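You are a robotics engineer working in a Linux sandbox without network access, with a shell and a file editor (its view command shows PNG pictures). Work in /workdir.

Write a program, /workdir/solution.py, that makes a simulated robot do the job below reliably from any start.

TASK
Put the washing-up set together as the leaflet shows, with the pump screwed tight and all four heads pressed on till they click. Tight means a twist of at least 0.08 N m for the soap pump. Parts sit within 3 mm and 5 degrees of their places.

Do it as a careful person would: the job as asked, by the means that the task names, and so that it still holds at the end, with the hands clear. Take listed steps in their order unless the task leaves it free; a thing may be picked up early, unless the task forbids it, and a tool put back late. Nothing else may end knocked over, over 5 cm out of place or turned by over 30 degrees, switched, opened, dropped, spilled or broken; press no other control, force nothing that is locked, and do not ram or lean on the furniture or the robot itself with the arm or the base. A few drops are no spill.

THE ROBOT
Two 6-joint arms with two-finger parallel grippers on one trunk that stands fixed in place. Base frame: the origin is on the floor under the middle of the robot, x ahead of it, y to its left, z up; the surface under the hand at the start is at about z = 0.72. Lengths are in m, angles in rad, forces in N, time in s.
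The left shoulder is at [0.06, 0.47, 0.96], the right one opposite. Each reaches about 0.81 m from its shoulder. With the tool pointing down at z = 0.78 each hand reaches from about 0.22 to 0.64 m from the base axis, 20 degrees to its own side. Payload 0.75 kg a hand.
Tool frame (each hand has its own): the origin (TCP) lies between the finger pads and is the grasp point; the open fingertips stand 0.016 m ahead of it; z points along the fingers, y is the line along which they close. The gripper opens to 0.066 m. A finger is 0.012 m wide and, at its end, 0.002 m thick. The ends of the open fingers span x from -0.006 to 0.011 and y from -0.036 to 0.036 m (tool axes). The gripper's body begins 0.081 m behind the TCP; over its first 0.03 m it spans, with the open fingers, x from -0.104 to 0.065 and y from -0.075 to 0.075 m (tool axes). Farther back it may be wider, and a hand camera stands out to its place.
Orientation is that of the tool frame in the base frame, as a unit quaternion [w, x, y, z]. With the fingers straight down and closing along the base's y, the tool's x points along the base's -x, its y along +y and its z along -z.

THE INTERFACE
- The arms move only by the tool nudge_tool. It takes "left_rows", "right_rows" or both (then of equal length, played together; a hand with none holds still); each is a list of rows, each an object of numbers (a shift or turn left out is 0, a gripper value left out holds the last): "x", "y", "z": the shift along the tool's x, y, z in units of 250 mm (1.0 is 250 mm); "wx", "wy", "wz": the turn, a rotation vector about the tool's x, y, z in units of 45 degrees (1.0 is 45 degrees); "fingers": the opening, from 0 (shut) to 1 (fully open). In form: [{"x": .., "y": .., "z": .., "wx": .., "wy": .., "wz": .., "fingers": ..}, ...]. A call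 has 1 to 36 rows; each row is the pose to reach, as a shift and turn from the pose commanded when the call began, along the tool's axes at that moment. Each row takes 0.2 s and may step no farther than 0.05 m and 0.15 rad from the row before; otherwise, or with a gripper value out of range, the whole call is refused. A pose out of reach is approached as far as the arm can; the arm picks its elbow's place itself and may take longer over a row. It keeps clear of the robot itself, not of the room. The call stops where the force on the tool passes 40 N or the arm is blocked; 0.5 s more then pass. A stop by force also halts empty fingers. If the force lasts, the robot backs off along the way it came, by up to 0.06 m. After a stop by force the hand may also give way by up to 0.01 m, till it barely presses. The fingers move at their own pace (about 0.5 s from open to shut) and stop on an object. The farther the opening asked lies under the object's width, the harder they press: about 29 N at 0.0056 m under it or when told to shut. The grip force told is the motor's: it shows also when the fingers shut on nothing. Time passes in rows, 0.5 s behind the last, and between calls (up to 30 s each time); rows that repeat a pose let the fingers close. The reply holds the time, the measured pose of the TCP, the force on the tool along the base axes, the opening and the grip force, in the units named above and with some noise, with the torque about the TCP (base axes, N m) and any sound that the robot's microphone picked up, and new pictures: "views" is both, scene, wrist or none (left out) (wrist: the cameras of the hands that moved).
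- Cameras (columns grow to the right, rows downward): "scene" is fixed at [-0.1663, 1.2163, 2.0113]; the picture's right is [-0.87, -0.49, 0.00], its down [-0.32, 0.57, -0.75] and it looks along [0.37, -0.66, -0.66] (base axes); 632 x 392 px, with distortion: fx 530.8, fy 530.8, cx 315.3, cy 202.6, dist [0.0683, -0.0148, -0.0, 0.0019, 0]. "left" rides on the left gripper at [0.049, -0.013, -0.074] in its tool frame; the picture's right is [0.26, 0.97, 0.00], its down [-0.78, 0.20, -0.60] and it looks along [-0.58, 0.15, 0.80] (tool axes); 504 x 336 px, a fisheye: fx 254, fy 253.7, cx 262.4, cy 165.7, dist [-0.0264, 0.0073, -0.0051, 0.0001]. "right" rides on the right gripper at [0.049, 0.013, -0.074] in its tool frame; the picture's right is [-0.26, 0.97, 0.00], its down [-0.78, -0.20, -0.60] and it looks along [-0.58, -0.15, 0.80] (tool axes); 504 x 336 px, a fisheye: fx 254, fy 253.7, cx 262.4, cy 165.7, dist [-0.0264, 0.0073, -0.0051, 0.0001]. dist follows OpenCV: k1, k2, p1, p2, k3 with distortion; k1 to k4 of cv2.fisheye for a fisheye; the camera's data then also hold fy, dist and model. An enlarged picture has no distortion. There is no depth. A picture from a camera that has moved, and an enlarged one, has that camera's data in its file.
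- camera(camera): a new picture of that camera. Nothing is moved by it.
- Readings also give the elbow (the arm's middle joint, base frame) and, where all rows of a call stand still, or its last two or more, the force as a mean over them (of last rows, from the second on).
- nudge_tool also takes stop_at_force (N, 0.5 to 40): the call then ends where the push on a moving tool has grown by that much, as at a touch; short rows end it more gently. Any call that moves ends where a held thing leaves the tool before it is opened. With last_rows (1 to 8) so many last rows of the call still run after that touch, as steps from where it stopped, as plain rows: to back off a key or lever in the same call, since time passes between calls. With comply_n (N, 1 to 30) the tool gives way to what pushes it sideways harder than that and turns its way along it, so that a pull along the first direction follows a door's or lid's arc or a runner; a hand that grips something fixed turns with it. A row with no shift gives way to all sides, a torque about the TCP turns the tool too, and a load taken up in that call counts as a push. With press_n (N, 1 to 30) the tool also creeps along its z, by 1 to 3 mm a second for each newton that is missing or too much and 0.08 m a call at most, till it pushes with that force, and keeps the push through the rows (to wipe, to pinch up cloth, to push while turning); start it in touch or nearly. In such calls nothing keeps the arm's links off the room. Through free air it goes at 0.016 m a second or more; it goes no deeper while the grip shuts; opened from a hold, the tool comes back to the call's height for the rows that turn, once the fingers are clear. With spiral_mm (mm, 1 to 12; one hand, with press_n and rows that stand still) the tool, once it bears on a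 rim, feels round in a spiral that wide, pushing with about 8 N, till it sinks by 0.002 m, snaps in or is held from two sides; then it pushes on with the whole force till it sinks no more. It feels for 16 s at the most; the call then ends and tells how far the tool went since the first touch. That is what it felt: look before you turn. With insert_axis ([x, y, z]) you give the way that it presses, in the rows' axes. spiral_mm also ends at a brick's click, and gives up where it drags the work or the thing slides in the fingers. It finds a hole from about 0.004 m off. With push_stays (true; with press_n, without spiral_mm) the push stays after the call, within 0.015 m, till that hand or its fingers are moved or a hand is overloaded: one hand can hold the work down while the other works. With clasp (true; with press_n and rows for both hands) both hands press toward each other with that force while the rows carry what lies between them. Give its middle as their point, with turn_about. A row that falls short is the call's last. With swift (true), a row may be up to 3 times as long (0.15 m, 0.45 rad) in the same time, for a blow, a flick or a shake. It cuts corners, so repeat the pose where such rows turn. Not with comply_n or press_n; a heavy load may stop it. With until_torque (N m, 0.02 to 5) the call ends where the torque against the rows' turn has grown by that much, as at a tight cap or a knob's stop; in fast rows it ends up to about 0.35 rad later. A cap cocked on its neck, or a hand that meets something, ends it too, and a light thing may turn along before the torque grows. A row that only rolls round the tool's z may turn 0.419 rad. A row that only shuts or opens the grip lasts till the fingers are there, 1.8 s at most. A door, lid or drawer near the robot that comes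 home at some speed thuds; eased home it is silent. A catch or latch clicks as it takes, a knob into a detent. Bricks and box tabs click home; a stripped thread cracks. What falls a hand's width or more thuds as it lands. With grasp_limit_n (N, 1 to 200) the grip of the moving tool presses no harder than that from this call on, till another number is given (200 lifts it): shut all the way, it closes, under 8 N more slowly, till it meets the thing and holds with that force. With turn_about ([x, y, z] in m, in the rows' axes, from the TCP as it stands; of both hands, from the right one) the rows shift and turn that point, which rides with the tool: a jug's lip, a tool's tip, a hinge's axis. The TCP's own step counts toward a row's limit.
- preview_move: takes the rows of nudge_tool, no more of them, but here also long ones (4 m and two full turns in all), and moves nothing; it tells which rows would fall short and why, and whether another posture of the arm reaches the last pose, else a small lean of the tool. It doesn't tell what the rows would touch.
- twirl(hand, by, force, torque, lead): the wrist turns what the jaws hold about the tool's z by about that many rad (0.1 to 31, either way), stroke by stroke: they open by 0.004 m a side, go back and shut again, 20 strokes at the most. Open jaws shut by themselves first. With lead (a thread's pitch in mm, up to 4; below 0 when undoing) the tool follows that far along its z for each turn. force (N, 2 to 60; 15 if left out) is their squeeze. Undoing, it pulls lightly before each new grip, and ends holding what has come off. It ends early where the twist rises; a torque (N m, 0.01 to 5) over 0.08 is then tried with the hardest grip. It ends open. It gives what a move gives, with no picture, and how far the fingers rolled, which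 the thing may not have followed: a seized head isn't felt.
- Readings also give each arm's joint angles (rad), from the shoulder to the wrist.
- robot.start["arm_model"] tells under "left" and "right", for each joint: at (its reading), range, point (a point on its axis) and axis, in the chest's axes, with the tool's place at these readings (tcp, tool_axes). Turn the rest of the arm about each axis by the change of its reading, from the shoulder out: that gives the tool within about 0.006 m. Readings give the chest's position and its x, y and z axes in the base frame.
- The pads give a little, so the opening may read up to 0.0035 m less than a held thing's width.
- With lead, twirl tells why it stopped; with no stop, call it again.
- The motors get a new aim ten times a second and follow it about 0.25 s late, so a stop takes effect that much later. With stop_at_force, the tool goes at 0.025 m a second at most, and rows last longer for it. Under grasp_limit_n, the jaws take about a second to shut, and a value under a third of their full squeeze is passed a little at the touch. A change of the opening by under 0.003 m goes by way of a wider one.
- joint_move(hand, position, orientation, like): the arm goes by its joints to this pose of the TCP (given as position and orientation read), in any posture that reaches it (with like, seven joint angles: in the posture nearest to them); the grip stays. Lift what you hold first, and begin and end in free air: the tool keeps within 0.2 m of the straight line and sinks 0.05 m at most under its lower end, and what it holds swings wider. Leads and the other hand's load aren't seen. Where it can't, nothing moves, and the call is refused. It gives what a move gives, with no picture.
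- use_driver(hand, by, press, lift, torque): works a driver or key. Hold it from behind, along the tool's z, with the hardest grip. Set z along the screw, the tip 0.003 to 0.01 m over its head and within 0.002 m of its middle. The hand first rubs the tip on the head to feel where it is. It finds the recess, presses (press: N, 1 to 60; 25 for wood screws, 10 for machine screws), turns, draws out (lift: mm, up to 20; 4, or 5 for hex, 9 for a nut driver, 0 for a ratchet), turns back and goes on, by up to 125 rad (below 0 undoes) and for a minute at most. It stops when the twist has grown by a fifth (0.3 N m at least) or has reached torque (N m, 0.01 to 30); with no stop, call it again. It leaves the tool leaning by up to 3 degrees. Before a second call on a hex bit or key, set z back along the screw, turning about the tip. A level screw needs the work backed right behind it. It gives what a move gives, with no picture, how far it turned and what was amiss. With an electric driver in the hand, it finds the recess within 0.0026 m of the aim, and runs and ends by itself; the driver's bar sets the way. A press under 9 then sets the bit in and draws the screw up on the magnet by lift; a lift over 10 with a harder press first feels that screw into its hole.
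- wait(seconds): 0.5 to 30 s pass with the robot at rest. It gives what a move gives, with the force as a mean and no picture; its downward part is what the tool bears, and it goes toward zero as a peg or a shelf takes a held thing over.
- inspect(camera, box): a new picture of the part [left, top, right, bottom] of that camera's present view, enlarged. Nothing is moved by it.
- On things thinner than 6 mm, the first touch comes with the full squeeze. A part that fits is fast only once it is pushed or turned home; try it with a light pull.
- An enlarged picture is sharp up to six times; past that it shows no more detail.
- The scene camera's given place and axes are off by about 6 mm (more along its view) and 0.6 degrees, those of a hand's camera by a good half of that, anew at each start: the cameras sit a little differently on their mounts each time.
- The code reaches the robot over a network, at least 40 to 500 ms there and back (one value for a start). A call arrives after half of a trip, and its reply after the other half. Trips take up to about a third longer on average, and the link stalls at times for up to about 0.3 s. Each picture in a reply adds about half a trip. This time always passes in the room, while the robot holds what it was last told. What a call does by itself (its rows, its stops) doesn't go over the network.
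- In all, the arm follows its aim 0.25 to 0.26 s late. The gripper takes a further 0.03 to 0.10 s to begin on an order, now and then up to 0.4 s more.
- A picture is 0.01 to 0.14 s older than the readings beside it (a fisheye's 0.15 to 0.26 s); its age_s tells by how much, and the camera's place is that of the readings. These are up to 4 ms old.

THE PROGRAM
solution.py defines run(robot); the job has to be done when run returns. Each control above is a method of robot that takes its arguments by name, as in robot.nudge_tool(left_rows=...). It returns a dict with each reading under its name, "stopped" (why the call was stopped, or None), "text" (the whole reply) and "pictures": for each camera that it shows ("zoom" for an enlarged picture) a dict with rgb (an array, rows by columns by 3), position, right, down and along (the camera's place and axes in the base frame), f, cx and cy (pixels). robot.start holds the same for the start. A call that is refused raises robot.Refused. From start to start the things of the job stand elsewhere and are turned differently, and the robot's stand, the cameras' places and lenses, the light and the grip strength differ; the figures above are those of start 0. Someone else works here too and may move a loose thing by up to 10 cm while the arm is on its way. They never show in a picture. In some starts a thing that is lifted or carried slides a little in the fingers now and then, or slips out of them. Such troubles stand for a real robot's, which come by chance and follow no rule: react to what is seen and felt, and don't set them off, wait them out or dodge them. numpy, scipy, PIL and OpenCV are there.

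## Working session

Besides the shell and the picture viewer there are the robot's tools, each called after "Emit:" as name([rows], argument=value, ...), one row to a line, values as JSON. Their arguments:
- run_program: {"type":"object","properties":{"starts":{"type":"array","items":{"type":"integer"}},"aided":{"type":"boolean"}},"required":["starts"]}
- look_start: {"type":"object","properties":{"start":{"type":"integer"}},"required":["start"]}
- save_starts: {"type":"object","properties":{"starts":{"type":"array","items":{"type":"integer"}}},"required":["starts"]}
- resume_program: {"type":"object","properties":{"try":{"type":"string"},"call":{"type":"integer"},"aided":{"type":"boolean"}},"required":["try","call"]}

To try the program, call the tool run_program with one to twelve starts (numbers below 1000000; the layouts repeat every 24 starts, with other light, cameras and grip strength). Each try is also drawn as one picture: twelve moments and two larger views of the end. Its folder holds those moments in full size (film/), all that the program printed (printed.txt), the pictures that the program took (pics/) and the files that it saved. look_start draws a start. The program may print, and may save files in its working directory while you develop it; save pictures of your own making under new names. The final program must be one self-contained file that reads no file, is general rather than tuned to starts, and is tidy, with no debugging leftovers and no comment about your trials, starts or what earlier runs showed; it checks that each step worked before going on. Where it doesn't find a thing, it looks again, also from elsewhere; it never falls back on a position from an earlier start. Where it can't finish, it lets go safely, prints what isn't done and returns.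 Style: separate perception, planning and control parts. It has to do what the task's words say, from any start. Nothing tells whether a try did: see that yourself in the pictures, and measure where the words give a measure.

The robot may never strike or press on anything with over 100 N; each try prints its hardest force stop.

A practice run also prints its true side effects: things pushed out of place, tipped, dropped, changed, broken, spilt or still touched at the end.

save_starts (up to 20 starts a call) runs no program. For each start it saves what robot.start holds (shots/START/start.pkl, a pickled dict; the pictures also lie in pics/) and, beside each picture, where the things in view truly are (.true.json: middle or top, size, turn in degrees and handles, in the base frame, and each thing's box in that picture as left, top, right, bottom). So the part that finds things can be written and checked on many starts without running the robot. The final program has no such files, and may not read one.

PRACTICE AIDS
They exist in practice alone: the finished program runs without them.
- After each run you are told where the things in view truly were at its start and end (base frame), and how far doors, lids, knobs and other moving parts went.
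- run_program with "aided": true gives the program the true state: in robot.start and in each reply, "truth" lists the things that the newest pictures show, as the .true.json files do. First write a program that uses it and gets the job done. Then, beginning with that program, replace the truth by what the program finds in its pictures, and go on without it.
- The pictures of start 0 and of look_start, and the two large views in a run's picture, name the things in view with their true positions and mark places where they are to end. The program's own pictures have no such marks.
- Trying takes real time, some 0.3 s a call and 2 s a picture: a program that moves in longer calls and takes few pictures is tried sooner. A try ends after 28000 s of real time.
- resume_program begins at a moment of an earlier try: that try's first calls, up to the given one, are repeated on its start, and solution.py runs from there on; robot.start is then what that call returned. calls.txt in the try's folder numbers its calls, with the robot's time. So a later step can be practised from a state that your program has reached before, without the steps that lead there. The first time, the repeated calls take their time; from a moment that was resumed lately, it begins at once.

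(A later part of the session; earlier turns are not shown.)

```bash
cd /workdir && cat src/k_motion.py src/m_hands.py
```

```text
# ======================================================================================
# Control: moving the arms
# ======================================================================================

class Trouble(Exception):
    """A step did not go as planned."""


class NoWay(Trouble):
    """No free way to a pose was found; nothing has moved."""


class Servo:
    """Turns wanted joint angles into aims. A soft joint sags, and friction holds it back."""

    FRICTION = np.array([0.06, 0.55, 0.3, 0.06, 0.13, 0.1]) * DEG
    LEANING_FRICTION = np.array([0, 0.33, 0, 0, 0, 0]) * DEG       # more, as the upper arm leans out
    REVERSAL_GAIN = 6

    def __init__(self, joints):
        self.sag = np.array([0.1, -0.4, 0.0, -0.3, -0.2, 0.1]) * DEG
        self.restart(joints)

    def restart(self, joints):
        """The robot has set its aim to where the arm is."""
        self.wanted = self.aim = joints
        self.lead, self.push = np.zeros((2, 6))

    def aim_for(self, joints):
        friction = self.FRICTION + self.LEANING_FRICTION * np.sin(joints[1])
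        self.lead = np.clip(self.lead + self.REVERSAL_GAIN * (joints - self.wanted), -friction, friction)
        self.wanted = joints
        return joints + self.sag + self.lead + self.push

    def learn(self, joints):
        """The present aim has brought the joints here."""
        self.sag = np.clip(self.sag + wrap(self.wanted - joints), -4 * DEG, 4 * DEG)
        self.wanted = joints


@dataclass
class Track:
    """A straight way on which a tool comes in to a pose."""
    side: str
    home: np.ndarray
    axis: np.ndarray        # points back along the way
    point: np.ndarray       # what has to keep to the way, in the tool frame

    def at(self, height):
        return shift(*self.axis * height) @ self.home


class Motion:
    """Moves the tools to true poses."""

    ROWS = 36
    CAUGHT = 4.5 * MM       # a tool that lags this much has met something

    def __init__(self, robot, world):
        self.robot, self.world = robot, world
        self.reply, self.clicks = robot.start, 0
        self.servos = {side: Servo(world.joints[side]) for side in ARMS}

    def _call(self, rows, options):
        try:
            self.reply = self.robot.nudge_tool(**options, **{f"{side}_rows": rows[side] for side in rows})
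        except self.robot.Refused as refusal:
            for side in rows:
                self.relax(side)
            raise Trouble(f"a move was refused: {refusal}") from refusal
        self.world.read(self.reply)
        self.clicks += bool(re.search(r"heard:.*(snap|click)", self.reply["text"]))

    def _aims(self, side, path):
        """Aims for a path of joint angles, with steps that are too long for a row divided."""
        servo = self.servos[side]
        aims = [servo.aim]
        for joints in path:
            aim = servo.aim_for(joints)
            step = twist_between(*ARMS[side].forward([aims[-1], aim]))
            aims.extend(np.linspace(aims[-1], aim, int(max(norm(step[:3]) / 0.048, norm(step[3:]) / 0.145)) + 2)[1:])
        return aims[1:]

    def _rows(self, side, aims, opening):
        arm, rows = ARMS[side], []
        for step in inverse(arm.forward(self.servos[side].aim)) @ arm.forward(aims):
            values = np.r_[step[:3, 3] / 0.25, rot_vector(step[:3, :3]) / (45 * DEG)]
            rows.append(dict(zip(("x", "y", "z", "wx", "wy", "wz"), values.tolist())))
            if opening is not None:
                rows[-1]["fingers"] = float(np.clip(opening / FULL_OPENING, 0, 1))
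        return rows

    def play(self, paths, opening=None, **options):
        """Send each arm along its path of joint angles."""
        paths = {side: self._aims(side, path) for side, path in paths.items()}
        count = max(len(path) for path in paths.values())
        for first in range(0, count, self.ROWS):
            rows = range(first, min(first + self.ROWS, count))
            aims = {side: [path[min(k, len(path) - 1)] for k in rows] for side, path in paths.items()}
            self._call({side: self._rows(side, aims[side], opening) for side in aims}, options)
            cut_short = self.reply["stopped"]
            for side, servo in ((side, self.servos[side]) for side in aims):
                servo.aim = aims[side][-1]
                if self.reply["stopped"] or f"{side} hand out of reach" in self.reply["text"]:
                    servo.restart(self.world.joints[side])
                    cut_short = cut_short or "out of reach"
            if cut_short:
                raise Trouble(f"a move ended early: {cut_short}")

    def travel(self, goals, opening=None):
        """Bring tools to their goals through free air."""
        relief = Relief(self.world)
        paths = {side: plan_route(self.world, relief, side, goal, len(goals) == 1) for side, goal in goals.items()}
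        if any(path is None for path in paths.values()):
            raise NoWay("an arm has no free way to where it should go")
        self.play({side: [*path, path[-1]] for side, path in paths.items()}, opening)
        for side in goals:
            self.learn(side)

    def park(self, *sides):
        for side in sides:
            arm = ARMS[side]
            if np.abs(self.world.joints[side] - arm.PARKED).max() > 0.1:
                self.travel({side: self.world.tool_at(side, arm.PARKED)})

    def learn(self, side, apart_from=np.zeros(3), point=np.zeros(3)):
        """Put the tool's miss down to sag, apart from a point's miss along a direction."""
        world, servo = self.world, self.servos[side]
        tool = world.tool(side)
        miss = apply(world.tool_at(side, servo.wanted), point) - apply(tool, point)
        servo.learn(world.joints_for(side, shift(*apart_from * (miss @ apart_from)) @ tool))

    def line(self, side, goal, pace=15 * MM, opening=None, **options):
        """Move a tool straight to a pose, by at most pace in each row."""
        start = self.world.tool_at(side, self.servos[side].wanted)
        way = twist_between(start, goal)
        count = int(max(norm(way[:3]) / pace, norm(way[3:]) / 0.1)) + 1
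        tools = np.array([moved(start, way * k / count) for k in range(1, count + 1)])
        self.play({side: self.world.joints_for(side, tools)}, opening, **options)

    def rise(self, side, height):
        """Go straight up, in stages, as the arm sags by an unknown amount when it takes up a load."""
        start = self.world.tool(side)
        for stage in np.linspace(0, height, 2 + int(height / 0.03))[1:]:
            self.line(side, shift(z=stage) @ start, 7 * MM)
            self.learn(side)

    def grip(self, side, opening, rows=3, **options):
        self.play({side: [self.servos[side].wanted] * rows}, opening, **options)

    def swing(self, side, joints):
        """Move the joints straight to these angles, and rest there for a steady reading."""
        self.play({side: [*joint_path(side, [self.servos[side].wanted, joints]), joints, joints]})

    def relax(self, side):
        """Let the next aim press no way."""
        servo = self.servos[side]
        servo.wanted, (servo.lead, servo.push) = self.world.joints[side], np.zeros((2, 6))

    def miss(self, side, goal, point):
        """The way from a point that rides with the tool to where the goal pose has it."""
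        return apply(goal, point) - apply(self.world.tool(side), point)

    def height(self, track):
        return -self.miss(track.side, track.home, track.point) @ track.axis

    def centre(self, track, lowest, within, rounds=6):
        """In free air, correct the tool till it is close to the track."""
        for _ in range(rounds):
            height = self.height(track)
            if norm(self.miss(track.side, track.at(height), track.point)) < within and \
                    norm(twist_between(self.world.tool(track.side), track.home)[3:]) < within / 0.06:
                return
            self.line(track.side, track.at(max(height - 0.3 * MM, lowest)))
            self.learn(track.side)

    def advance(self, track, to, step):
        """Go along the track to a height; False if the tool comes to rest on something before."""
        height = asked = self.height(track)
        while height > to + 1 * MM:
            way, before = min(step if height == asked else 2.5 * MM, max(height - to, 2 * MM)), height
            stalled, asked = height > asked, asked - way
            self.line(track.side, track.at(asked), 6 * MM)
            height = self.height(track)
            if before - height > 0.7 * way:
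                asked = height
                self.learn(track.side)
            else:
                self.learn(track.side, track.axis, track.point)
            stuck = stalled and before - height < 0.35 * way and height - asked > self.CAUGHT
            if stuck or self.reply[f"{track.side}_wrist_force"][2] > 15:
                return False
        return True


class Hands:
    """Takes hold of parts, passes them from hand to hand and lets go of them."""

    FULL_SQUEEZE = 200

    def __init__(self, world, eyes, motion):
        self.world, self.eyes, self.motion = world, eyes, motion
        self.grasps = {}

    def grasp_of(self, side):
        """The grasp as it is now."""
        return self.grasps[side].at(inverse(self.world.pose(self.world.held[side])) @ self.world.tool(side))

    def reach(self, side, part, grasp, run_up=0.0):
        """Bring the open fingers round a part, and make sure that it is still there."""
        world, motion = self.world, self.motion

        def track():
            home = world.pose(part) @ grasp.hold
            return Track(side, home, -home[:3, 2], PINCH_POINT)

        motion.travel({side: track().at(grasp.back + run_up)}, grasp.opening)
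        self._confirm(side, part)
        self.grasps[side] = grasp
        if not (motion.advance(track(), grasp.back - 14 * MM, 30 * MM) and self._enter(track(), grasp.back - 16 * MM)):
            raise Trouble(f"the fingers met something on their way to the {part.name}")
        world.belief.loosen(part.name, 0.1 * world.jump(part))
        self._confirm(side, part)
        motion.centre(track(), 0, 2.2 * MM, 3)

    def _enter(self, track, start):
        self.motion.centre(track, start, 2 * MM)
        return self.motion.advance(track, 0, 13 * MM) or self.motion.height(track) < 3 * MM

    def _confirm(self, side, part):
        if not self.eyes.look(side, part)[0]:
            raise Trouble(f"the {part.name} is not where it was")

    def close(self, side, part):
        """Shut the fingers; that centres the part between them and turns it square to them."""
        world, grasp = self.world, self.grasps[side]
        self.motion.grip(side, 0)
        if not self.grips(side):
            raise Trouble(f"the fingers did not get hold of the {part.name}")
        at = inverse(world.tool(side)) @ world.pose(part)
        between = at @ grasp.hold @ shift(*PINCH_POINT)
        squared = pose(rot_between(between[:3, 1], (0, 1, 0)), between[:3, 3] * [1, 0, 1]) @ shift(*-between[:3, 3])
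        world.put(part, squared @ at, spread(0.3, 0.3), ARMS[side].tool)
        world.held[side] = part
        world.belief.loosen(part.name, 0.1 * world.jump(part))

    def check_hold(self, side):
        """See how the part sits in the fingers, as it may have slid."""
        world, part = self.world, self.world.held[side]
        world.belief.loosen(part.name, 0.02 * world.jump(part))
        if not self.eyes.look(side, part)[0]:
            raise Trouble(f"the {part.name} is not seen in the hand")

    def grips(self, side):
        """Whether the fingers stand as far apart as their part is wide."""
        width = self.grasps[side].width
        return max(width - 8 * MM, 0.9 * MM) < self.world.openings[side] < width + 5 * MM

    def reach_as_planned(self, part, step):
        self.motion.park(OTHER[step.side])
        self.reach(step.side, part, step.grasp.at(inverse(self.world.pose(part)) @ step.at @ step.grasp.hold))

    def pick(self, part, step, lift):
        world, side = self.world, step.side
        racked = part in DIVIDERS and world.pose(part)[2, 2] > 0.9 and part not in world.riders(HOLDER)
        self.reach_as_planned(part, step)
        self.close(side, part)
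        if racked:
            self._unrack(side, part)
        self.motion.rise(side, lift)
        self.check_hold(side)

    def _unrack(self, side, part):
        """A divider that leans in its rails jams there and would take the board along: straighten it first."""
        world, motion = self.world, self.motion
        at, hold, board = world.pose(part), self.grasp_of(side).hold, world.pose(BEECH)
        for lean in (1.5, 0, 3):
            upright = pose(rot_between(at[:3, 2], UP + lean * DEG * board[:3, 0]) @ at[:3, :3], at[:3, 3])
            for height in (1, 6, 13, 22):
                motion.line(side, shift(z=height * MM) @ upright @ hold, 3 * MM)
                motion.learn(side)
            seen = self.eyes.look(side, BEECH, focus=at[:3, 3] + 0.07 * rot_z(np.arange(4) * np.pi / 2)[:, 0])[0]
            if seen and apply(world.pose(BEECH) @ inverse(board), at[:3, 3])[2] - at[2, 3] < 9 * MM:
                return
            world.put(BEECH, board, spread((5, 5, 0.5), (0.2, 0.2, 2)))
        motion.line(side, at @ hold, 3 * MM)
        self.let_go(side)
        raise Trouble(f"the {part.name} sticks in its rails")

    def slide_stand(self, step, goal):
        """The stand is too heavy to lift, so it is drawn over the table by its middle socket."""
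        world, motion, side = self.world, self.motion, step.side
        motion.park(OTHER[side])
        self.reach(side, STAND, step.grasp)
        motion.grip(side, 0)
        aim = shift(z=2 * MM) @ world.tool(side)
        for _ in range(8):
            way = goal - world.pose(STAND)[:2, 3]
            if norm(way) < 10 * MM or not self.grips(side):
                break
            before, aim = world.tool(side), shift(*unit(way) * min(norm(way), 0.06)) @ aim
            motion.line(side, aim, 6 * MM)
            gone = -motion.miss(side, before, PINCH_POINT)
            world.put(STAND, shift(*gone[:2]) @ world.pose(STAND), spread((4, 4, 0.3), (0.2, 0.2, 5)))
            self._confirm(side, STAND)
        self.let_go(side)

    def hand_over(self, giver, step):
        world, part = self.world, self.world.held[giver]
        self.motion.park(step.side)
        self.motion.travel({giver: step.at @ self.grasp_of(giver).hold})
        self.check_hold(giver)
        self.reach(step.side, part, step.grasp, 30 * MM)
        self.close(step.side, part)
        del world.held[giver]
        self.let_go(giver, run_out=30 * MM)
        self.motion.park(giver)
        self.check_hold(step.side)

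    def let_go(self, side, run_out=0.0):
        """Open the fingers a little and draw them off the part."""
        world, motion, grasp = self.world, self.motion, self.grasps[side]
        if side in world.held:
            part = world.held.pop(side)
            if world.belief.nodes[part.name].parent == ARMS[side].tool:
                world.belief.attach(part.name, None)
                world.belief.loosen(part.name, spread(1.5, 2))
        motion.relax(side)
        motion.grip(side, grasp.parting, grasp_limit_n=self.FULL_SQUEEZE)
        del self.grasps[side]
        motion.line(side, world.tool(side) @ shift(z=-grasp.back - run_out), 10 * MM)
```

```bash
cd /workdir && cat src/c_parts.py src/l_scout.py dev/hooks.py dev/x7.py
```

```text
TABLE = 0.72
BOARD_THICKNESS = 9 * MM
SOCKETS = {"teal": (-65, 45), "orange": (0, 45), "purple": (65, 45)}
SLOTS = (-11, 28)
COLLAR_EDGE = 76 * MM                           # from the end of the pump's tube
TABLE_BACK, TABLE_HALF_WIDTH = 0.33, 0.6        # from midway between the boards, as is the leaflet
LEAFLET_FOOT, LEAFLET_HALF_WIDTH, LEAFLET_SLOPE = 0.132, 0.215, 1.6
BASE_FRONT, BASE_TOP = 0.19, 0.835              # the robot's own base
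LOOKS = {                                       # warmth, tint, brightness, roughness: means and deviations
    "table": ((0.24, -0.07, 0.1, -4.7), (0.13, 0.03, 0.18, 0.6)),
    "beech": ((0.31, -0.01, 0.0, -4.4), (0.17, 0.04, 0.33, 0.8)),
    "walnut": ((0.19, 0.04, 0.0, -4.3), (0.18, 0.03, 0.20, 0.6)),
    "stone": ((-0.14, -0.04, 0.0, -4.2), (0.08, 0.03, 0.36, 0.8)),
    "white": ((0.02, -0.04, 0.1, -4.0), (0.11, 0.04, 0.32, 0.8)),
    "black": ((0.04, -0.03, -0.7, -3.1), (0.18, 0.04, 0.45, 0.7)),
    "chrome": ((0.07, -0.03, 0.0, -2.9), (0.13, 0.035, 0.40, 0.6)),
    "tube": ((-0.06, -0.03, 0.5, -3.6), (0.08, 0.03, 0.28, 1.0)),
    "bristle": ((0.13, -0.06, -0.1, -2.7), (0.13, 0.045, 0.37, 0.35)),
    "wood": ((0.63, -0.09, 0.0, -3.3), (0.12, 0.04, 0.40, 0.8)),
    "blue": ((-0.56, -0.23, 0.0, -3.9), (0.14, 0.05, 0.40, 0.8)),
    "green": ((0.03, -0.55, -0.3, -3.5), (0.12, 0.15, 0.35, 0.8)),
    "mint": ((-0.03, -0.25, 0.1, -4.0), (0.16, 0.06, 0.40, 0.9)),
    "pink": ((0.13, 0.38, 0.1, -4.0), (0.14, 0.06, 0.40, 0.8)),
    "yellow": ((0.61, -0.33, 0.2, -3.8), (0.15, 0.05, 0.40, 0.8)),
    "teal": ((-0.26, -0.48, -0.1, -3.1), (0.17, 0.15, 0.40, 0.7)),
    "orange": ((0.88, 0.00, -0.1, -3.0), (0.26, 0.08, 0.40, 0.7)),
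    "purple": ((-0.10, 0.39, -0.1, -3.1), (0.14, 0.15, 0.40, 0.7)),
}
GROUND = {"table": 4, "beech": 1, "walnut": 1}


def rounded_box(colour, half_x, half_y, radius, height, fillet):
    insets = ((0, fillet), (0.3 * fillet, 0.3 * fillet), (fillet, 0))
    insets += tuple((height - z, d) for z, d in reversed(insets))
    return [colour] + [ring(z, half_x - d, half_y - d, radius - d + 0.01, steps=3) for z, d in insets]


def stand_shape():
    slab = ["stone", ring(2.5, 100, 70, 14.3), ring(20, 99.9, 69.9, 14.3),
            ring(20, 68.85, 30.9, 0.01, (0, -27)), ring(11.9, 68.85, 30.9, 0.01, (0, -27))]
    return Shape(slab, *[turned("stone", (13.45, 20), (13.55, 55.3), (10.8, 55.3), (10.4, 20), centre=at)
                         for at in SOCKETS.values()])


def holder_shape():
    box = ["white"] + [ring(z, 68 - d, 30 - d, 4 - d, steps=4)
                       for z, d in ((0, 0), (61.6, 0), (61.6, 2.5), (3.8, 2.5))]
    ribs = [block("white", *sorted((x + a * 2, x + a * 3.6)), *sorted((b * 27.5, b * 25.3)), 3.8, 61)
            for x in SLOTS for a in (-1, 1) for b in (-1, 1)]
    return Shape(box, *ribs)


def divider_shape():
    half = [(26.4, 0), (26.4, 59), (12.8, 59), (11, 78)]
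    outline = half + [(-x, z) for x, z in reversed(half)]
    return Shape(["green"] + [np.array([(x, y, z) for x, z in outline]) * MM for y in (1.5, -1.5)])


def dispenser_shape():
    neck = [ring(z, r, steps=3) for r, z in ((11.9, 88), (11.9, 101), (8.2, 101), (8.2, 70))]
    return Shape(rounded_box("mint", 23.9, 23.9, 8.4, 88, 2.4) + neck)


def pump_shape():
    return Shape(turned("tube", (3, 0), (3, 89), "chrome", (12.9, 89), (12.9, 76), (15.3, 76),
                        (15.3, 92.2), (14.2, 93.3), (3.4, 93.3), (3.4, 115)))


def pump_head_shape():
    return Shape(turned("black", (10.1, 0), (10.1, 11), (11, 12), (11, 19), (10, 20)),
                 block("black", -3.7, 3.7, -31.8, -10.3, 14, 20), spacing=1 * MM)


def handle_shape(colour):
    return Shape(turned("wood", (9, 0), (9, 78), colour, (9, 100), (4.9, 100), (4.9, 110), (3.9, 111)))


def head_shape(colour, *top):
    return Shape(turned(colour, (5.2, 12), (5.2, 1.5), (7, 0), (12, 0), (12, 20), *top))


def board_shape(colour, *fittings):
    return Shape([colour, ring(0, 140, 130, 15), ring(9, 140, 130, 15)], *fittings, spacing=4 * MM)


@dataclass
class Pinch:
    """A place to pinch a part at; measures in mm and degrees."""
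    height: float
    width: float
    angles: tuple                   # from where the fingers may come: 0 is from the top, 180 from below
    turn: float = 0                 # of the closing line, from the part's y
    x: float = 0
    y: float = 0
    cost: float = 0
    firm: bool = True               # good enough for fitting the part


@dataclass(eq=False)
class Part:
    """A thing on the table. Its frame has the origin under its foot and z upward."""
    name: str
    shape: Shape
    fold: int                       # it looks the same this often in a turn about z; 0 if round
    rests: tuple = ((0, 0),)        # the (tilt, spin) in degrees that it can lie in
    pinches: tuple = ()
    reversible: bool = False        # it looks the same upside down

    @cached_property
    def symmetries(self):
        turns = rot_z(np.linspace(0, 2 * np.pi, self.fold or 24, endpoint=False))
        return pose(np.concatenate([turns, turns @ rot_x(np.pi)]) if self.reversible else turns,
                    self.shape.middle * UP) @ shift(z=-self.shape.middle[2])

    @cached_property
    def cloud(self):
        return self.shape.scatter(int(self.shape.areas.sum() / (1.4 * MM) ** 2))[0]

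    @property
    def spots(self):
        return self.shape.spots

    @cached_property
    def telling_colours(self):
        return set(self.shape.colours) - {"wood", "tube"}

    @cached_property
    def mark(self):
        """The middle of what has a telling colour."""
        points, _, colours = self.spots
        return points[np.isin(colours, list(self.telling_colours))].mean(axis=0)

    def nearest_like(self, goal, at):
        """Of the poses that look the same as the goal, the one that is least turned from this one."""
        if not self.fold:
            return pose(rot_between(at[:3, 2], goal[:3, 2]) @ at[:3, :3], goal[:3, 3])
        return max(goal @ self.symmetries, key=lambda like: np.sum(like[:3, :3] * at[:3, :3]))

    def resting(self, rest, yaw, spot, floor=TABLE):
        """The pose in which it lies on the floor with its mark over the spot."""
        rotation = rot_z(yaw) @ rot_x(rest[0] * DEG) @ rot_z(rest[1] * DEG)
        place = np.r_[spot[:2] - (rotation @ self.mark)[:2], floor - (self.shape.corners @ rotation[2]).min()]
        return pose(rotation, place)


def sponge_block(colour):
    pinches = [Pinch(z, width, angles, turn, cost=cost) for width, turn in ((46, 0), (29, 90))
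               for z, angles, cost in ((72, (0, 130), 0), (55, (0, 180), 0.1))]
    return Part(f"{colour} block", Shape(rounded_box(colour, 14.4, 22.9, 3, 85, 2.4)), 2,
                ((0, 0), (90, 90), (90, 0)), pinches, reversible=True)


STAND = Part("stand", stand_shape(), 1, pinches=[Pinch(38, 27, (0, 60), turn, y=45) for turn in range(0, 360, 15)])
HOLDER = Part("holder", holder_shape(), 1, ((0, 0), (90, 0), (90, 180)), [
    Pinch(46, 60, (-70, 70)), *[Pinch(46, 60, (-70, 70), 0, x, cost=0.7, firm=False) for x in (-35, 35)],
    *[Pinch(51, 2.5, (-50, 50), 90, x, cost=1, firm=False) for x in (-66.7, 66.7)]])
DIVIDERS = [Part(f"divider {n}", divider_shape(), 2, ((0, 0), (90, 0)), [
    Pinch(67, 3, (0, 90)), Pinch(45, 3, (0, 180), cost=0.3), Pinch(25, 3, (60, 180), cost=0.3)]) for n in (1, 2)]
DISPENSER = Part("dispenser", dispenser_shape(), 4, ((0, 0), (90, 0)), [
    Pinch(73, 48, (0, 110)), Pinch(45, 48, (0, 180), cost=0.1), Pinch(28, 48, (50, 180), cost=0.2)])
PUMP = Part("pump", pump_shape(), 0, ((90, 0), (80, 0)), [
    Pinch(85, 31, (0, 150)), Pinch(62, 6, (80, 150), cost=0.3, firm=False), Pinch(104, 7, (0, 100), cost=0.6, firm=False)])
PUMP_HEAD = Part("pump head", pump_head_shape(), 1, ((0, 0), (30, 0), (180, 0), (90, 77), (90, -77)), [
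    Pinch(12, 21.5, (-180, 170), turn, cost=abs(turn - 90) / 150) for turn in (50, 70, 90, 110, 130)] + [
    Pinch(16, 43, (-180, 170), y=-10.4, cost=1, firm=False)])
BLOCKS = {colour: sponge_block(colour) for colour in ("blue", "pink")}
HANDLES = {colour: Part(f"{colour} handle", handle_shape(colour), 0, ((0, 0), (90, 0)), [
    Pinch(86, 18, (0, 120)), Pinch(55, 18, (0, 180), cost=0.2)]) for colour in SOCKETS}
COLLAR = Pinch(10, 24, (90, 180), cost=0.2)
HEADS = {
    "teal": Part("teal head", head_shape("teal", (2, 20), (2, 25), "bristle", (17.6, 25), (17.6, 67), (2.2, 67),
                                         "teal", (2.2, 70)),
                 0, ((0, 0), (90, 0), (180, 0)), [Pinch(38, 36, (0, 180)), Pinch(54, 36, (0, 180), cost=0.2), COLLAR]),
    "orange": Part("orange head", head_shape("orange", (20, 25), (20, 31), "bristle", (23, 51)),
                   0, ((0, 0), (180, 0), (85, 0)), [Pinch(30, 42, (0, 180)), COLLAR]),
    "purple": Part("purple head", head_shape("purple", "yellow", (14, 20), (19, 24), (19, 58), (17.9, 62),
                                             (15, 64.9), (11, 66)),
                   0, ((0, 0), (90, 0), (180, 0)), [Pinch(36, 38, (0, 180)), Pinch(50, 38, (0, 180), cost=0.2), COLLAR]),
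}
BEECH = Part("beech board", board_shape(
    "beech", *[block("beech", x + a, x + a + 6, -120, -20, 9, 20.5) for x in (-105, -45) for a in (-8.1, 2.1)],
    turned("beech", (10.9, 9), (10.9, 59), (3.7, 59), (3.7, 9), centre=(100, -95))), 1)
WALNUT = Part("walnut board", board_shape(
    "walnut", *[turned("walnut", (14.8, 9), (14.8, 34), (10.6, 34), (10.6, 9), centre=(95, y)) for y in (-80, 0, 80)]), 1)
LOOSE = [DISPENSER, *BLOCKS.values(), *DIVIDERS, HOLDER, HANDLES["teal"], HANDLES["purple"], HEADS["purple"],
         HANDLES["orange"], HEADS["teal"], HEADS["orange"], PUMP_HEAD, PUMP]       # the easiest to tell apart first
THINGS = [STAND, WALNUT, BEECH, *LOOSE]
THICKNESSES = {BEECH: BOARD_THICKNESS, WALNUT: BOARD_THICKNESS, STAND: 20 * MM}


@dataclass(eq=False)
class Seat:
    """Where a part belongs on another; measures in mm and degrees."""
    part: Part
    on: Part
    place: tuple
    ledges: tuple                   # the heights over its place at which it can catch on the way down
    play: float                     # how far off it may come in
    turn: float = 0
    joint: str = "loose"            # or "click" or "screw"
    proud: float = 0                # how far over its place it rests till it is pressed or screwed home

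    @property
    def hover(self):
        return (self.ledges[0] + 20) * MM


LEAFLET = [
    Seat(HOLDER, STAND, (0, -27, 12), (8,), 0.9),
    *[Seat(divider, HOLDER, (x, 0, 3.8), (58,), 0.5, 90) for divider, x in zip(DIVIDERS, SLOTS)],
    Seat(DISPENSER, HOLDER, (-39, 0, 3.8), (78, 58), 2.5),
    Seat(PUMP, DISPENSER, (0, 0, 13.6), (87,), 2.5, joint="screw", proud=9),
    Seat(PUMP_HEAD, PUMP, (0, 0, 105), (10,), 0.8, joint="click", proud=5),
    Seat(BLOCKS["blue"], HOLDER, (47.5, 0, 3.8), (78, 58), 2.5),
    Seat(BLOCKS["pink"], HOLDER, (8.5, 0, 3.8), (88, 78, 58), 2.5),
    *[Seat(HANDLES[colour], STAND, (*at, 20), (35,), 1.5) for colour, at in SOCKETS.items()],
    *[Seat(HEADS[colour], HANDLES[colour], (0, 0, 100), (11,), 1.5, joint="click", proud=5) for colour in SOCKETS]]


# ======================================================================================
# Control: looking, grasping and fitting
# ======================================================================================

class Scout:
    """Moves the cameras about, to find things and to measure where they are."""

    CALIBRATION_VIEWS = ((0, 15, 0, 0.3), (40, 45, 0, 0.26), (0, 20, 75, 0.24),       # heading, pitch, roll, distance
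                         (0, 55, 0, 0.25), (0, 20, -75, 0.24), (-40, 45, 0, 0.26))

    def __init__(self, world, eyes, motion):
        self.world, self.eyes, self.motion = world, eyes, motion

    def take_stock(self):
        """Find the stand, learn the arms' errors from it, and then find all the rest."""
        world, views = self.world, self.survey()
        at, score = max((Finder(world, [view for view in views if view.side == side]).find(STAND, most_views=1)
                         for side in ARMS), key=lambda found: found[1])
        if score < Finder.LIKELY:
            raise Trouble("the stand was not found")
        world.put(STAND, pose(rot_z(yaw_of(at)), (*at[:2, 3], TABLE)), spread((25, 25, 0.1), (0.02, 0.02, 5)))
        self.motion.park(*ARMS)
        for side in ARMS:
            self._calibrate(side)
        for view in views:
            self.eyes.revise(view)
        finder, doubtful = Finder(world, views), []
        for board in (WALNUT, BEECH):
            world.put(board, finder.find_board(board)[0], spread(3, 1))
        for part in LOOSE:
            at, score = finder.find(part)
            if score > Finder.POSSIBLE:
                world.put(part, at, spread(4, 4))
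            if score < Finder.LIKELY:
                doubtful.append(part)
        return doubtful

    def survey(self):
        views = []
        for goals in zip(survey_poses(self.world, "left"), survey_poses(self.world, "right")[::-1]):
            self.motion.travel(dict(zip(ARMS, goals)), FULL_OPENING)
            views += [self.eyes.shoot(side, Eyes.WIDE) for side in ARMS]
        return views

    def _calibrate(self, side):
        world, seen = self.world, 0
        for k, (heading, pitch, roll, distance) in enumerate(self.CALIBRATION_VIEWS):
            points = apply(world.pose(STAND), STAND.spots[0][::20])
            wanted = sight_line(heading_from(side, points.mean(axis=0)) + heading * DEG, pitch * DEG)
            tool = plan_view(world, Relief(world, lowest=CRUISING - 25 * MM), side, points, [], distance,
                             lambda sights, rolls: -3 * angle_between(sights, wanted) - np.abs(rolls - roll * DEG))
            if self._go(side, tool):
                if k < 2:
                    self.eyes.look_at_fingers(side)
                seen += self.eyes.look(side, STAND)[0]
        self.motion.park(side)
        if seen < 3:
            raise Trouble(f"the {side} camera does not make out the stand")

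    def circle(self, side, points, distance, pitch, ignoring, other_tools=()):
        """Move a camera to see the points from one direction after another."""
        world, target, earlier = self.world, points.mean(axis=0), []
        outward = heading_from(side, target)
        first = np.sign(wrap(outward - heading_from(side, world.tool(side)[:3, 3]))) or 1
        blockers = world.shapes(ignoring) + ARMS[OTHER[side]].hand_shapes(world.tool(OTHER[side]), world.openings[OTHER[side]])
        for turn in (50, -50, 0, 90):
            wanted = sight_line(outward + first * turn * DEG, pitch)

            def liking(sights, rolls):
                apart = sum(np.minimum(angle_between(sights, sight), 1.1) for sight in earlier)
                return apart - 0.8 * angle_between(sights, wanted) - 0.1 * np.abs(rolls)

            tool = plan_view(world, Relief(world), side, points, blockers, distance, liking, other_tools)
            if self._go(side, tool):
                earlier.append(target - world.belief.pose(ARMS[side].camera)[:3, 3])
                yield

    def _go(self, side, tool):
        """Bring a camera to a viewpoint, if there is one and a way to it."""
        if tool is None:
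            return False
        try:
            self.motion.travel({side: tool}, FULL_OPENING)
        except NoWay:
            return False
        return True

    def free_side(self, place):
        """The empty hand that is nearest to a place; an idle other hand gets out of its way."""
        side = min(set(ARMS) - set(self.world.held), key=lambda s: norm((place - ARMS[s].shoulder)[:2]))
        if not self.world.held:
            self.motion.park(OTHER[side])
        return side

    def locate(self, part):
        """Measure from close by how a part lies on the table; search for it if it is not where it was."""
        world = self.world
        if part in world.known and self._measure(part):
            return
        for search in (self._search_nearby, self._search_everywhere):
            world.known.discard(part)
            at, score = search(part)
            if score > Finder.POSSIBLE:
                world.put(part, at, spread(4, 4))
                if self._measure(part):
                    return
        world.known.discard(part)
        raise Trouble(f"the {part.name} was not found")

    def _measure(self, part):
        world, eyes = self.world, self.eyes
        points, side = apply(world.pose(part), part.spots[0][::16]), self.free_side(world.middle(part))
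        stops = self.circle(side, points, 0.14 + 1.3 * part.shape.radius, 35 * DEG, [part])
        views = [eyes.shoot(side, eyes.box_around(side, points, 30 * MM)) for _ in itertools.islice(stops, 2)]
        at, score = Finder(world, views).find(part, apply(world.pose(part), part.mark), 40 * MM)
        if score < Finder.POSSIBLE:
            return False
        if part is STAND:
            world.put(STAND, pose(rot_z(yaw_of(at)), (*at[:2, 3], TABLE)), spread((4, 4, 0.1), (0.02, 0.02, 2)))
        else:
            world.put(part, inverse(views[-1].pose) @ at, spread(1.5, 2), "picture")
            world.belief.attach(part.name, None)
        return eyes.track(views[-1], part) + score > 0.85

    def _search_nearby(self, part):
        world = self.world
        if part.name not in world.belief.nodes:
            return None, 0.0
        near = np.r_[world.middle(part)[:2], TABLE + 20 * MM]
        side, points = self.free_side(near), near + 0.08 * rot_z(np.arange(8) * np.pi / 4)[:, 0]
        views = [self.eyes.shoot(side, Eyes.WIDE) for _ in self.circle(side, points, 0.33, 25 * DEG, [part])]
        return Finder(world, views).find(part, near, 0.2)

    def _search_everywhere(self, part):
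        if self.world.held:
            return None, 0.0
        self.motion.park(*ARMS)
        return Finder(self.world, self.survey()).find(part)

    def joint_of(self, seat):
        """Points on a part and on what it goes on, about where the two meet."""
        world = self.world
        mouth = apply(world.seated_pose(seat), UP * seat.ledges[0] * MM)
        points = np.vstack([apply(world.pose(part), part.spots[0][::8]) for part in (seat.on, seat.part)])
        return points[norm(points - mouth, axis=1) < 90 * MM]

    def watch(self, side, seat, other_tools=()):
        """Measure a part against what it goes on, from two directions; tells how often each was seen."""
        points, seen = self.joint_of(seat), np.zeros(2, int)
        for _ in self.circle(side, points, 0.22, 55 * DEG, [seat.on, seat.part], other_tools):
            seen += self.eyes.look(side, seat.on, seat.part, focus=points)
            if seen.min() == 2:
                break
        return seen
def hook(cls, name, after=None, before=None):
    f = getattr(cls, name)
    def g(self, *a, **k):
        if before: before(self, *a, **k)
        r = f(self, *a, **k)
        if after: after(self, r, *a, **k)
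        return r
    setattr(cls, name, g)
def desc(st):
    if not st.side: return 'none'
    T = st.at @ st.grasp.hold; p = apply(st.grasp.hold, PINCH_POINT) / MM
    return f"{st.cost:.1f} {st.side[0]} p{p.round().astype(int)} a{angle_between(st.grasp.hold[:3,2],-UP)/DEG:.0f} t{angle_between(T[:3,2],-UP)/DEG:.0f}"
def pdesc(P): return 'None' if P is None else f"{(P[:3,3]/MM).round().astype(int)} tilt {angle_between(P[:3,2],UP)/DEG:.0f} yaw {yaw_of(P)/DEG:.0f}"
def terr(part, P):
    l = REC.truth.get(TRUE_NAMES[part.name])
    if not l or P is None: return ''
    c = apply(P, part.shape.corners); c = (c.min(0) + c.max(0)) / 2
    t = min(l, key=lambda t: norm(c - t['centre']))
    return f"true-err {((c - t['centre'])/MM).round()} tilt {t.get('tilt')} yaw {t.get('yaw')}"
hook(Finder, 'find', lambda s, r, part, *a, **k: (note('FIND', part.name, len(s.views), r[1], pdesc(r[0]), terr(part, r[0])), LOG.append(('find', REC.n, part.name, r, [(v.n, v.pose, named(v.hands)) for v in s.views], named(s.world.shapes())))))
hook(Eyes, 'shoot', lambda s, r, *a: setattr(r, 'n', REC.n))
hook(Finder, 'find_board', lambda s, r, part: note('FIND', part.name, r[1], pdesc(r[0])))
hook(GraspPlanner, 'picking', lambda s, r, *a, **k: note('PLAN', s.part.name, 'exact' if s.exact else 'aside', desc(r)))
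hook(Hands, 'hand_over', before=lambda s, g, st: note('HANDOVER', desc(st)))
hook(Motion, 'grip', lambda s, r, side, o, *a, **k: note(' grip', side, o / MM, '->', s.world.openings[side] / MM, s.reply[side + '_grasp_force']))
hook(Motion, 'line', lambda s, r, side, goal, *a, **k: note('   line', side[0], 'miss', s.miss(side, goal, PINCH_POINT) / MM, (twist_between(s.world.tool(side), goal)[3:] / DEG).round(1), 'z', s.world.tool(side)[2, 3] / MM, 'F', s.reply[side + '_wrist_force']))
hook(Motion, 'advance', lambda s, r, t, to, step: note(' lower to' if r else ' CAUGHT to', to / MM, 'h', s.height(t) / MM, 'lat', s.miss(t.side, t.at(s.height(t)), t.point) / MM))
def mis(w, seat):
    at = w.pose(seat.part); g = seat.part.nearest_like(w.seated_pose(seat), at); R = w.pose(STAND)[:3, :3]
    return ((w.middle(seat.part) - apply(g, seat.part.shape.middle)) @ R / MM).round(1), (twist_between(g, at)[3:] @ R / DEG).round(1)
def save_state(job, tag):
    w = job.world
    st = dict(n=REC.n, nodes={k: vars(v) for k, v in w.belief.nodes.items()}, cov=w.belief.covariance, known=[p.name for p in w.known], held={s: p.name for s, p in w.held.items()},
              servos={s: vars(v) for s, v in job.motion.servos.items()}, offsets=job.eyes.offsets, grasps={s: vars(g) for s, g in job.hands.grasps.items()}, joints=dict(w.joints))
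    LOG.append(('state', tag, copy.deepcopy(st))); note('STATE', tag, 'cpu', round(time.process_time()), 'real', round(time.time() - T0))
def restore(robot, run, tag):
    L = pickle.load(open(f'/workdir/runs/{run}/log.pkl', 'rb')); st = [e[2] for e in L if e[0] == 'state' and e[1] == tag][0]
    robot.start = dict(robot.start); robot.start['pictures'] = {k: dict(p, rgb=np.zeros((336, 504, 3), np.uint8)) for k, p in L[0][4]['pictures'].items()}
    LOG[:] = [L[0]]
    last = [e for e in L if e[0] == 'call' and e[1] <= st['n'] and 'left_position' in e[4]][-1][4]
    robot.start.update({k: v for k, v in last.items() if k != 'pictures'})
    job = Job(robot); w = job.world
    w.belief.nodes = {k: Node(**v) for k, v in st['nodes'].items()}; w.belief.covariance = st['cov']; P = {p.name: p for p in THINGS}
    w.known = {P[k] for k in st['known']}; w.held = {s: P[k] for s, k in st['held'].items()}; job.eyes.offsets = st['offsets']; w.joints = st['joints']
    for s, v in st['servos'].items(): vars(job.motion.servos[s]).update(v)
    job.hands.grasps = {s: Grasp(**g) for s, g in st['grasps'].items()}; robot.n = st['n']
    return job
hook(Job, 'verify', lambda s, r, seat: note('FITTED', seat.part.name, *mis(s.world, seat)))
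hook(Job, 'tighten', lambda s, r, seat: note('TIGHT', *mis(s.world, seat), *mis(s.world, LEAFLET[3])), lambda s, seat: save_state(s, 'tighten'))
hook(Job, 'complete', before=lambda s, seat: save_state(s, seat.part.name))
hook(Job, 'bring_stand_near', before=lambda s: save_state(s, 'stand'))
hook(Motion, 'swing', lambda s, r, side, q: note('   swing', q[5], 'lag', wrap(q - s.world.joints[side])[5] * ARMS[side].sign / DEG, 'M', s.reply[side + '_moment'][2], s.world.tool(side)[:3, 3] / MM, s.reply[side + '_wrist_force']))
hook(Fitter, '_press', lambda s, r, *a: note('PRESSED'))
hook(Trouble, '__init__', lambda s, r, *a: note('TROUBLE', *a))
_plan_route = plan_route
def plan_route(*a):
    t = time.process_time(); r = _plan_route(*a); t = time.process_time() - t
    if r is None or t > 1 or len(r) > 40: note('ROUTE', a[2], None if r is None else len(r), t)
    return r
_plan_view = plan_view
def plan_view(world, relief, side, points, *a):
    r = _plan_view(world, relief, side, points, *a)
    if r is None: note('VIEW none')
    elif world.held:
        t = points.mean(axis=0); d = t - (r @ world.mount(side))[:3, 3]
        note('  view', side[0], 'head', round(wrap(np.arctan2(d[1], d[0]) - heading_from(side, t)) / DEG), 'pitch', round(angle_between(d, -UP) / DEG), 'd', norm(d), 'room', round(room_between_arms(world, side, r) / MM), ARMS[side].solve(r))
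    return r
def main(robot):
    job = restore(robot, '020_start0', 'blue block'); w = job.world
    w.settle(LEAFLET[3]); w.settle(LEAFLET[4], 10.5 * MM)
    job.attempt(job.tighten, LEAFLET[4], tries=1); job.attempt(job.set_right, LEAFLET[3], tries=1)
    for seat in LEAFLET[5:8]: job.complete(seat)
    job.finish()
```

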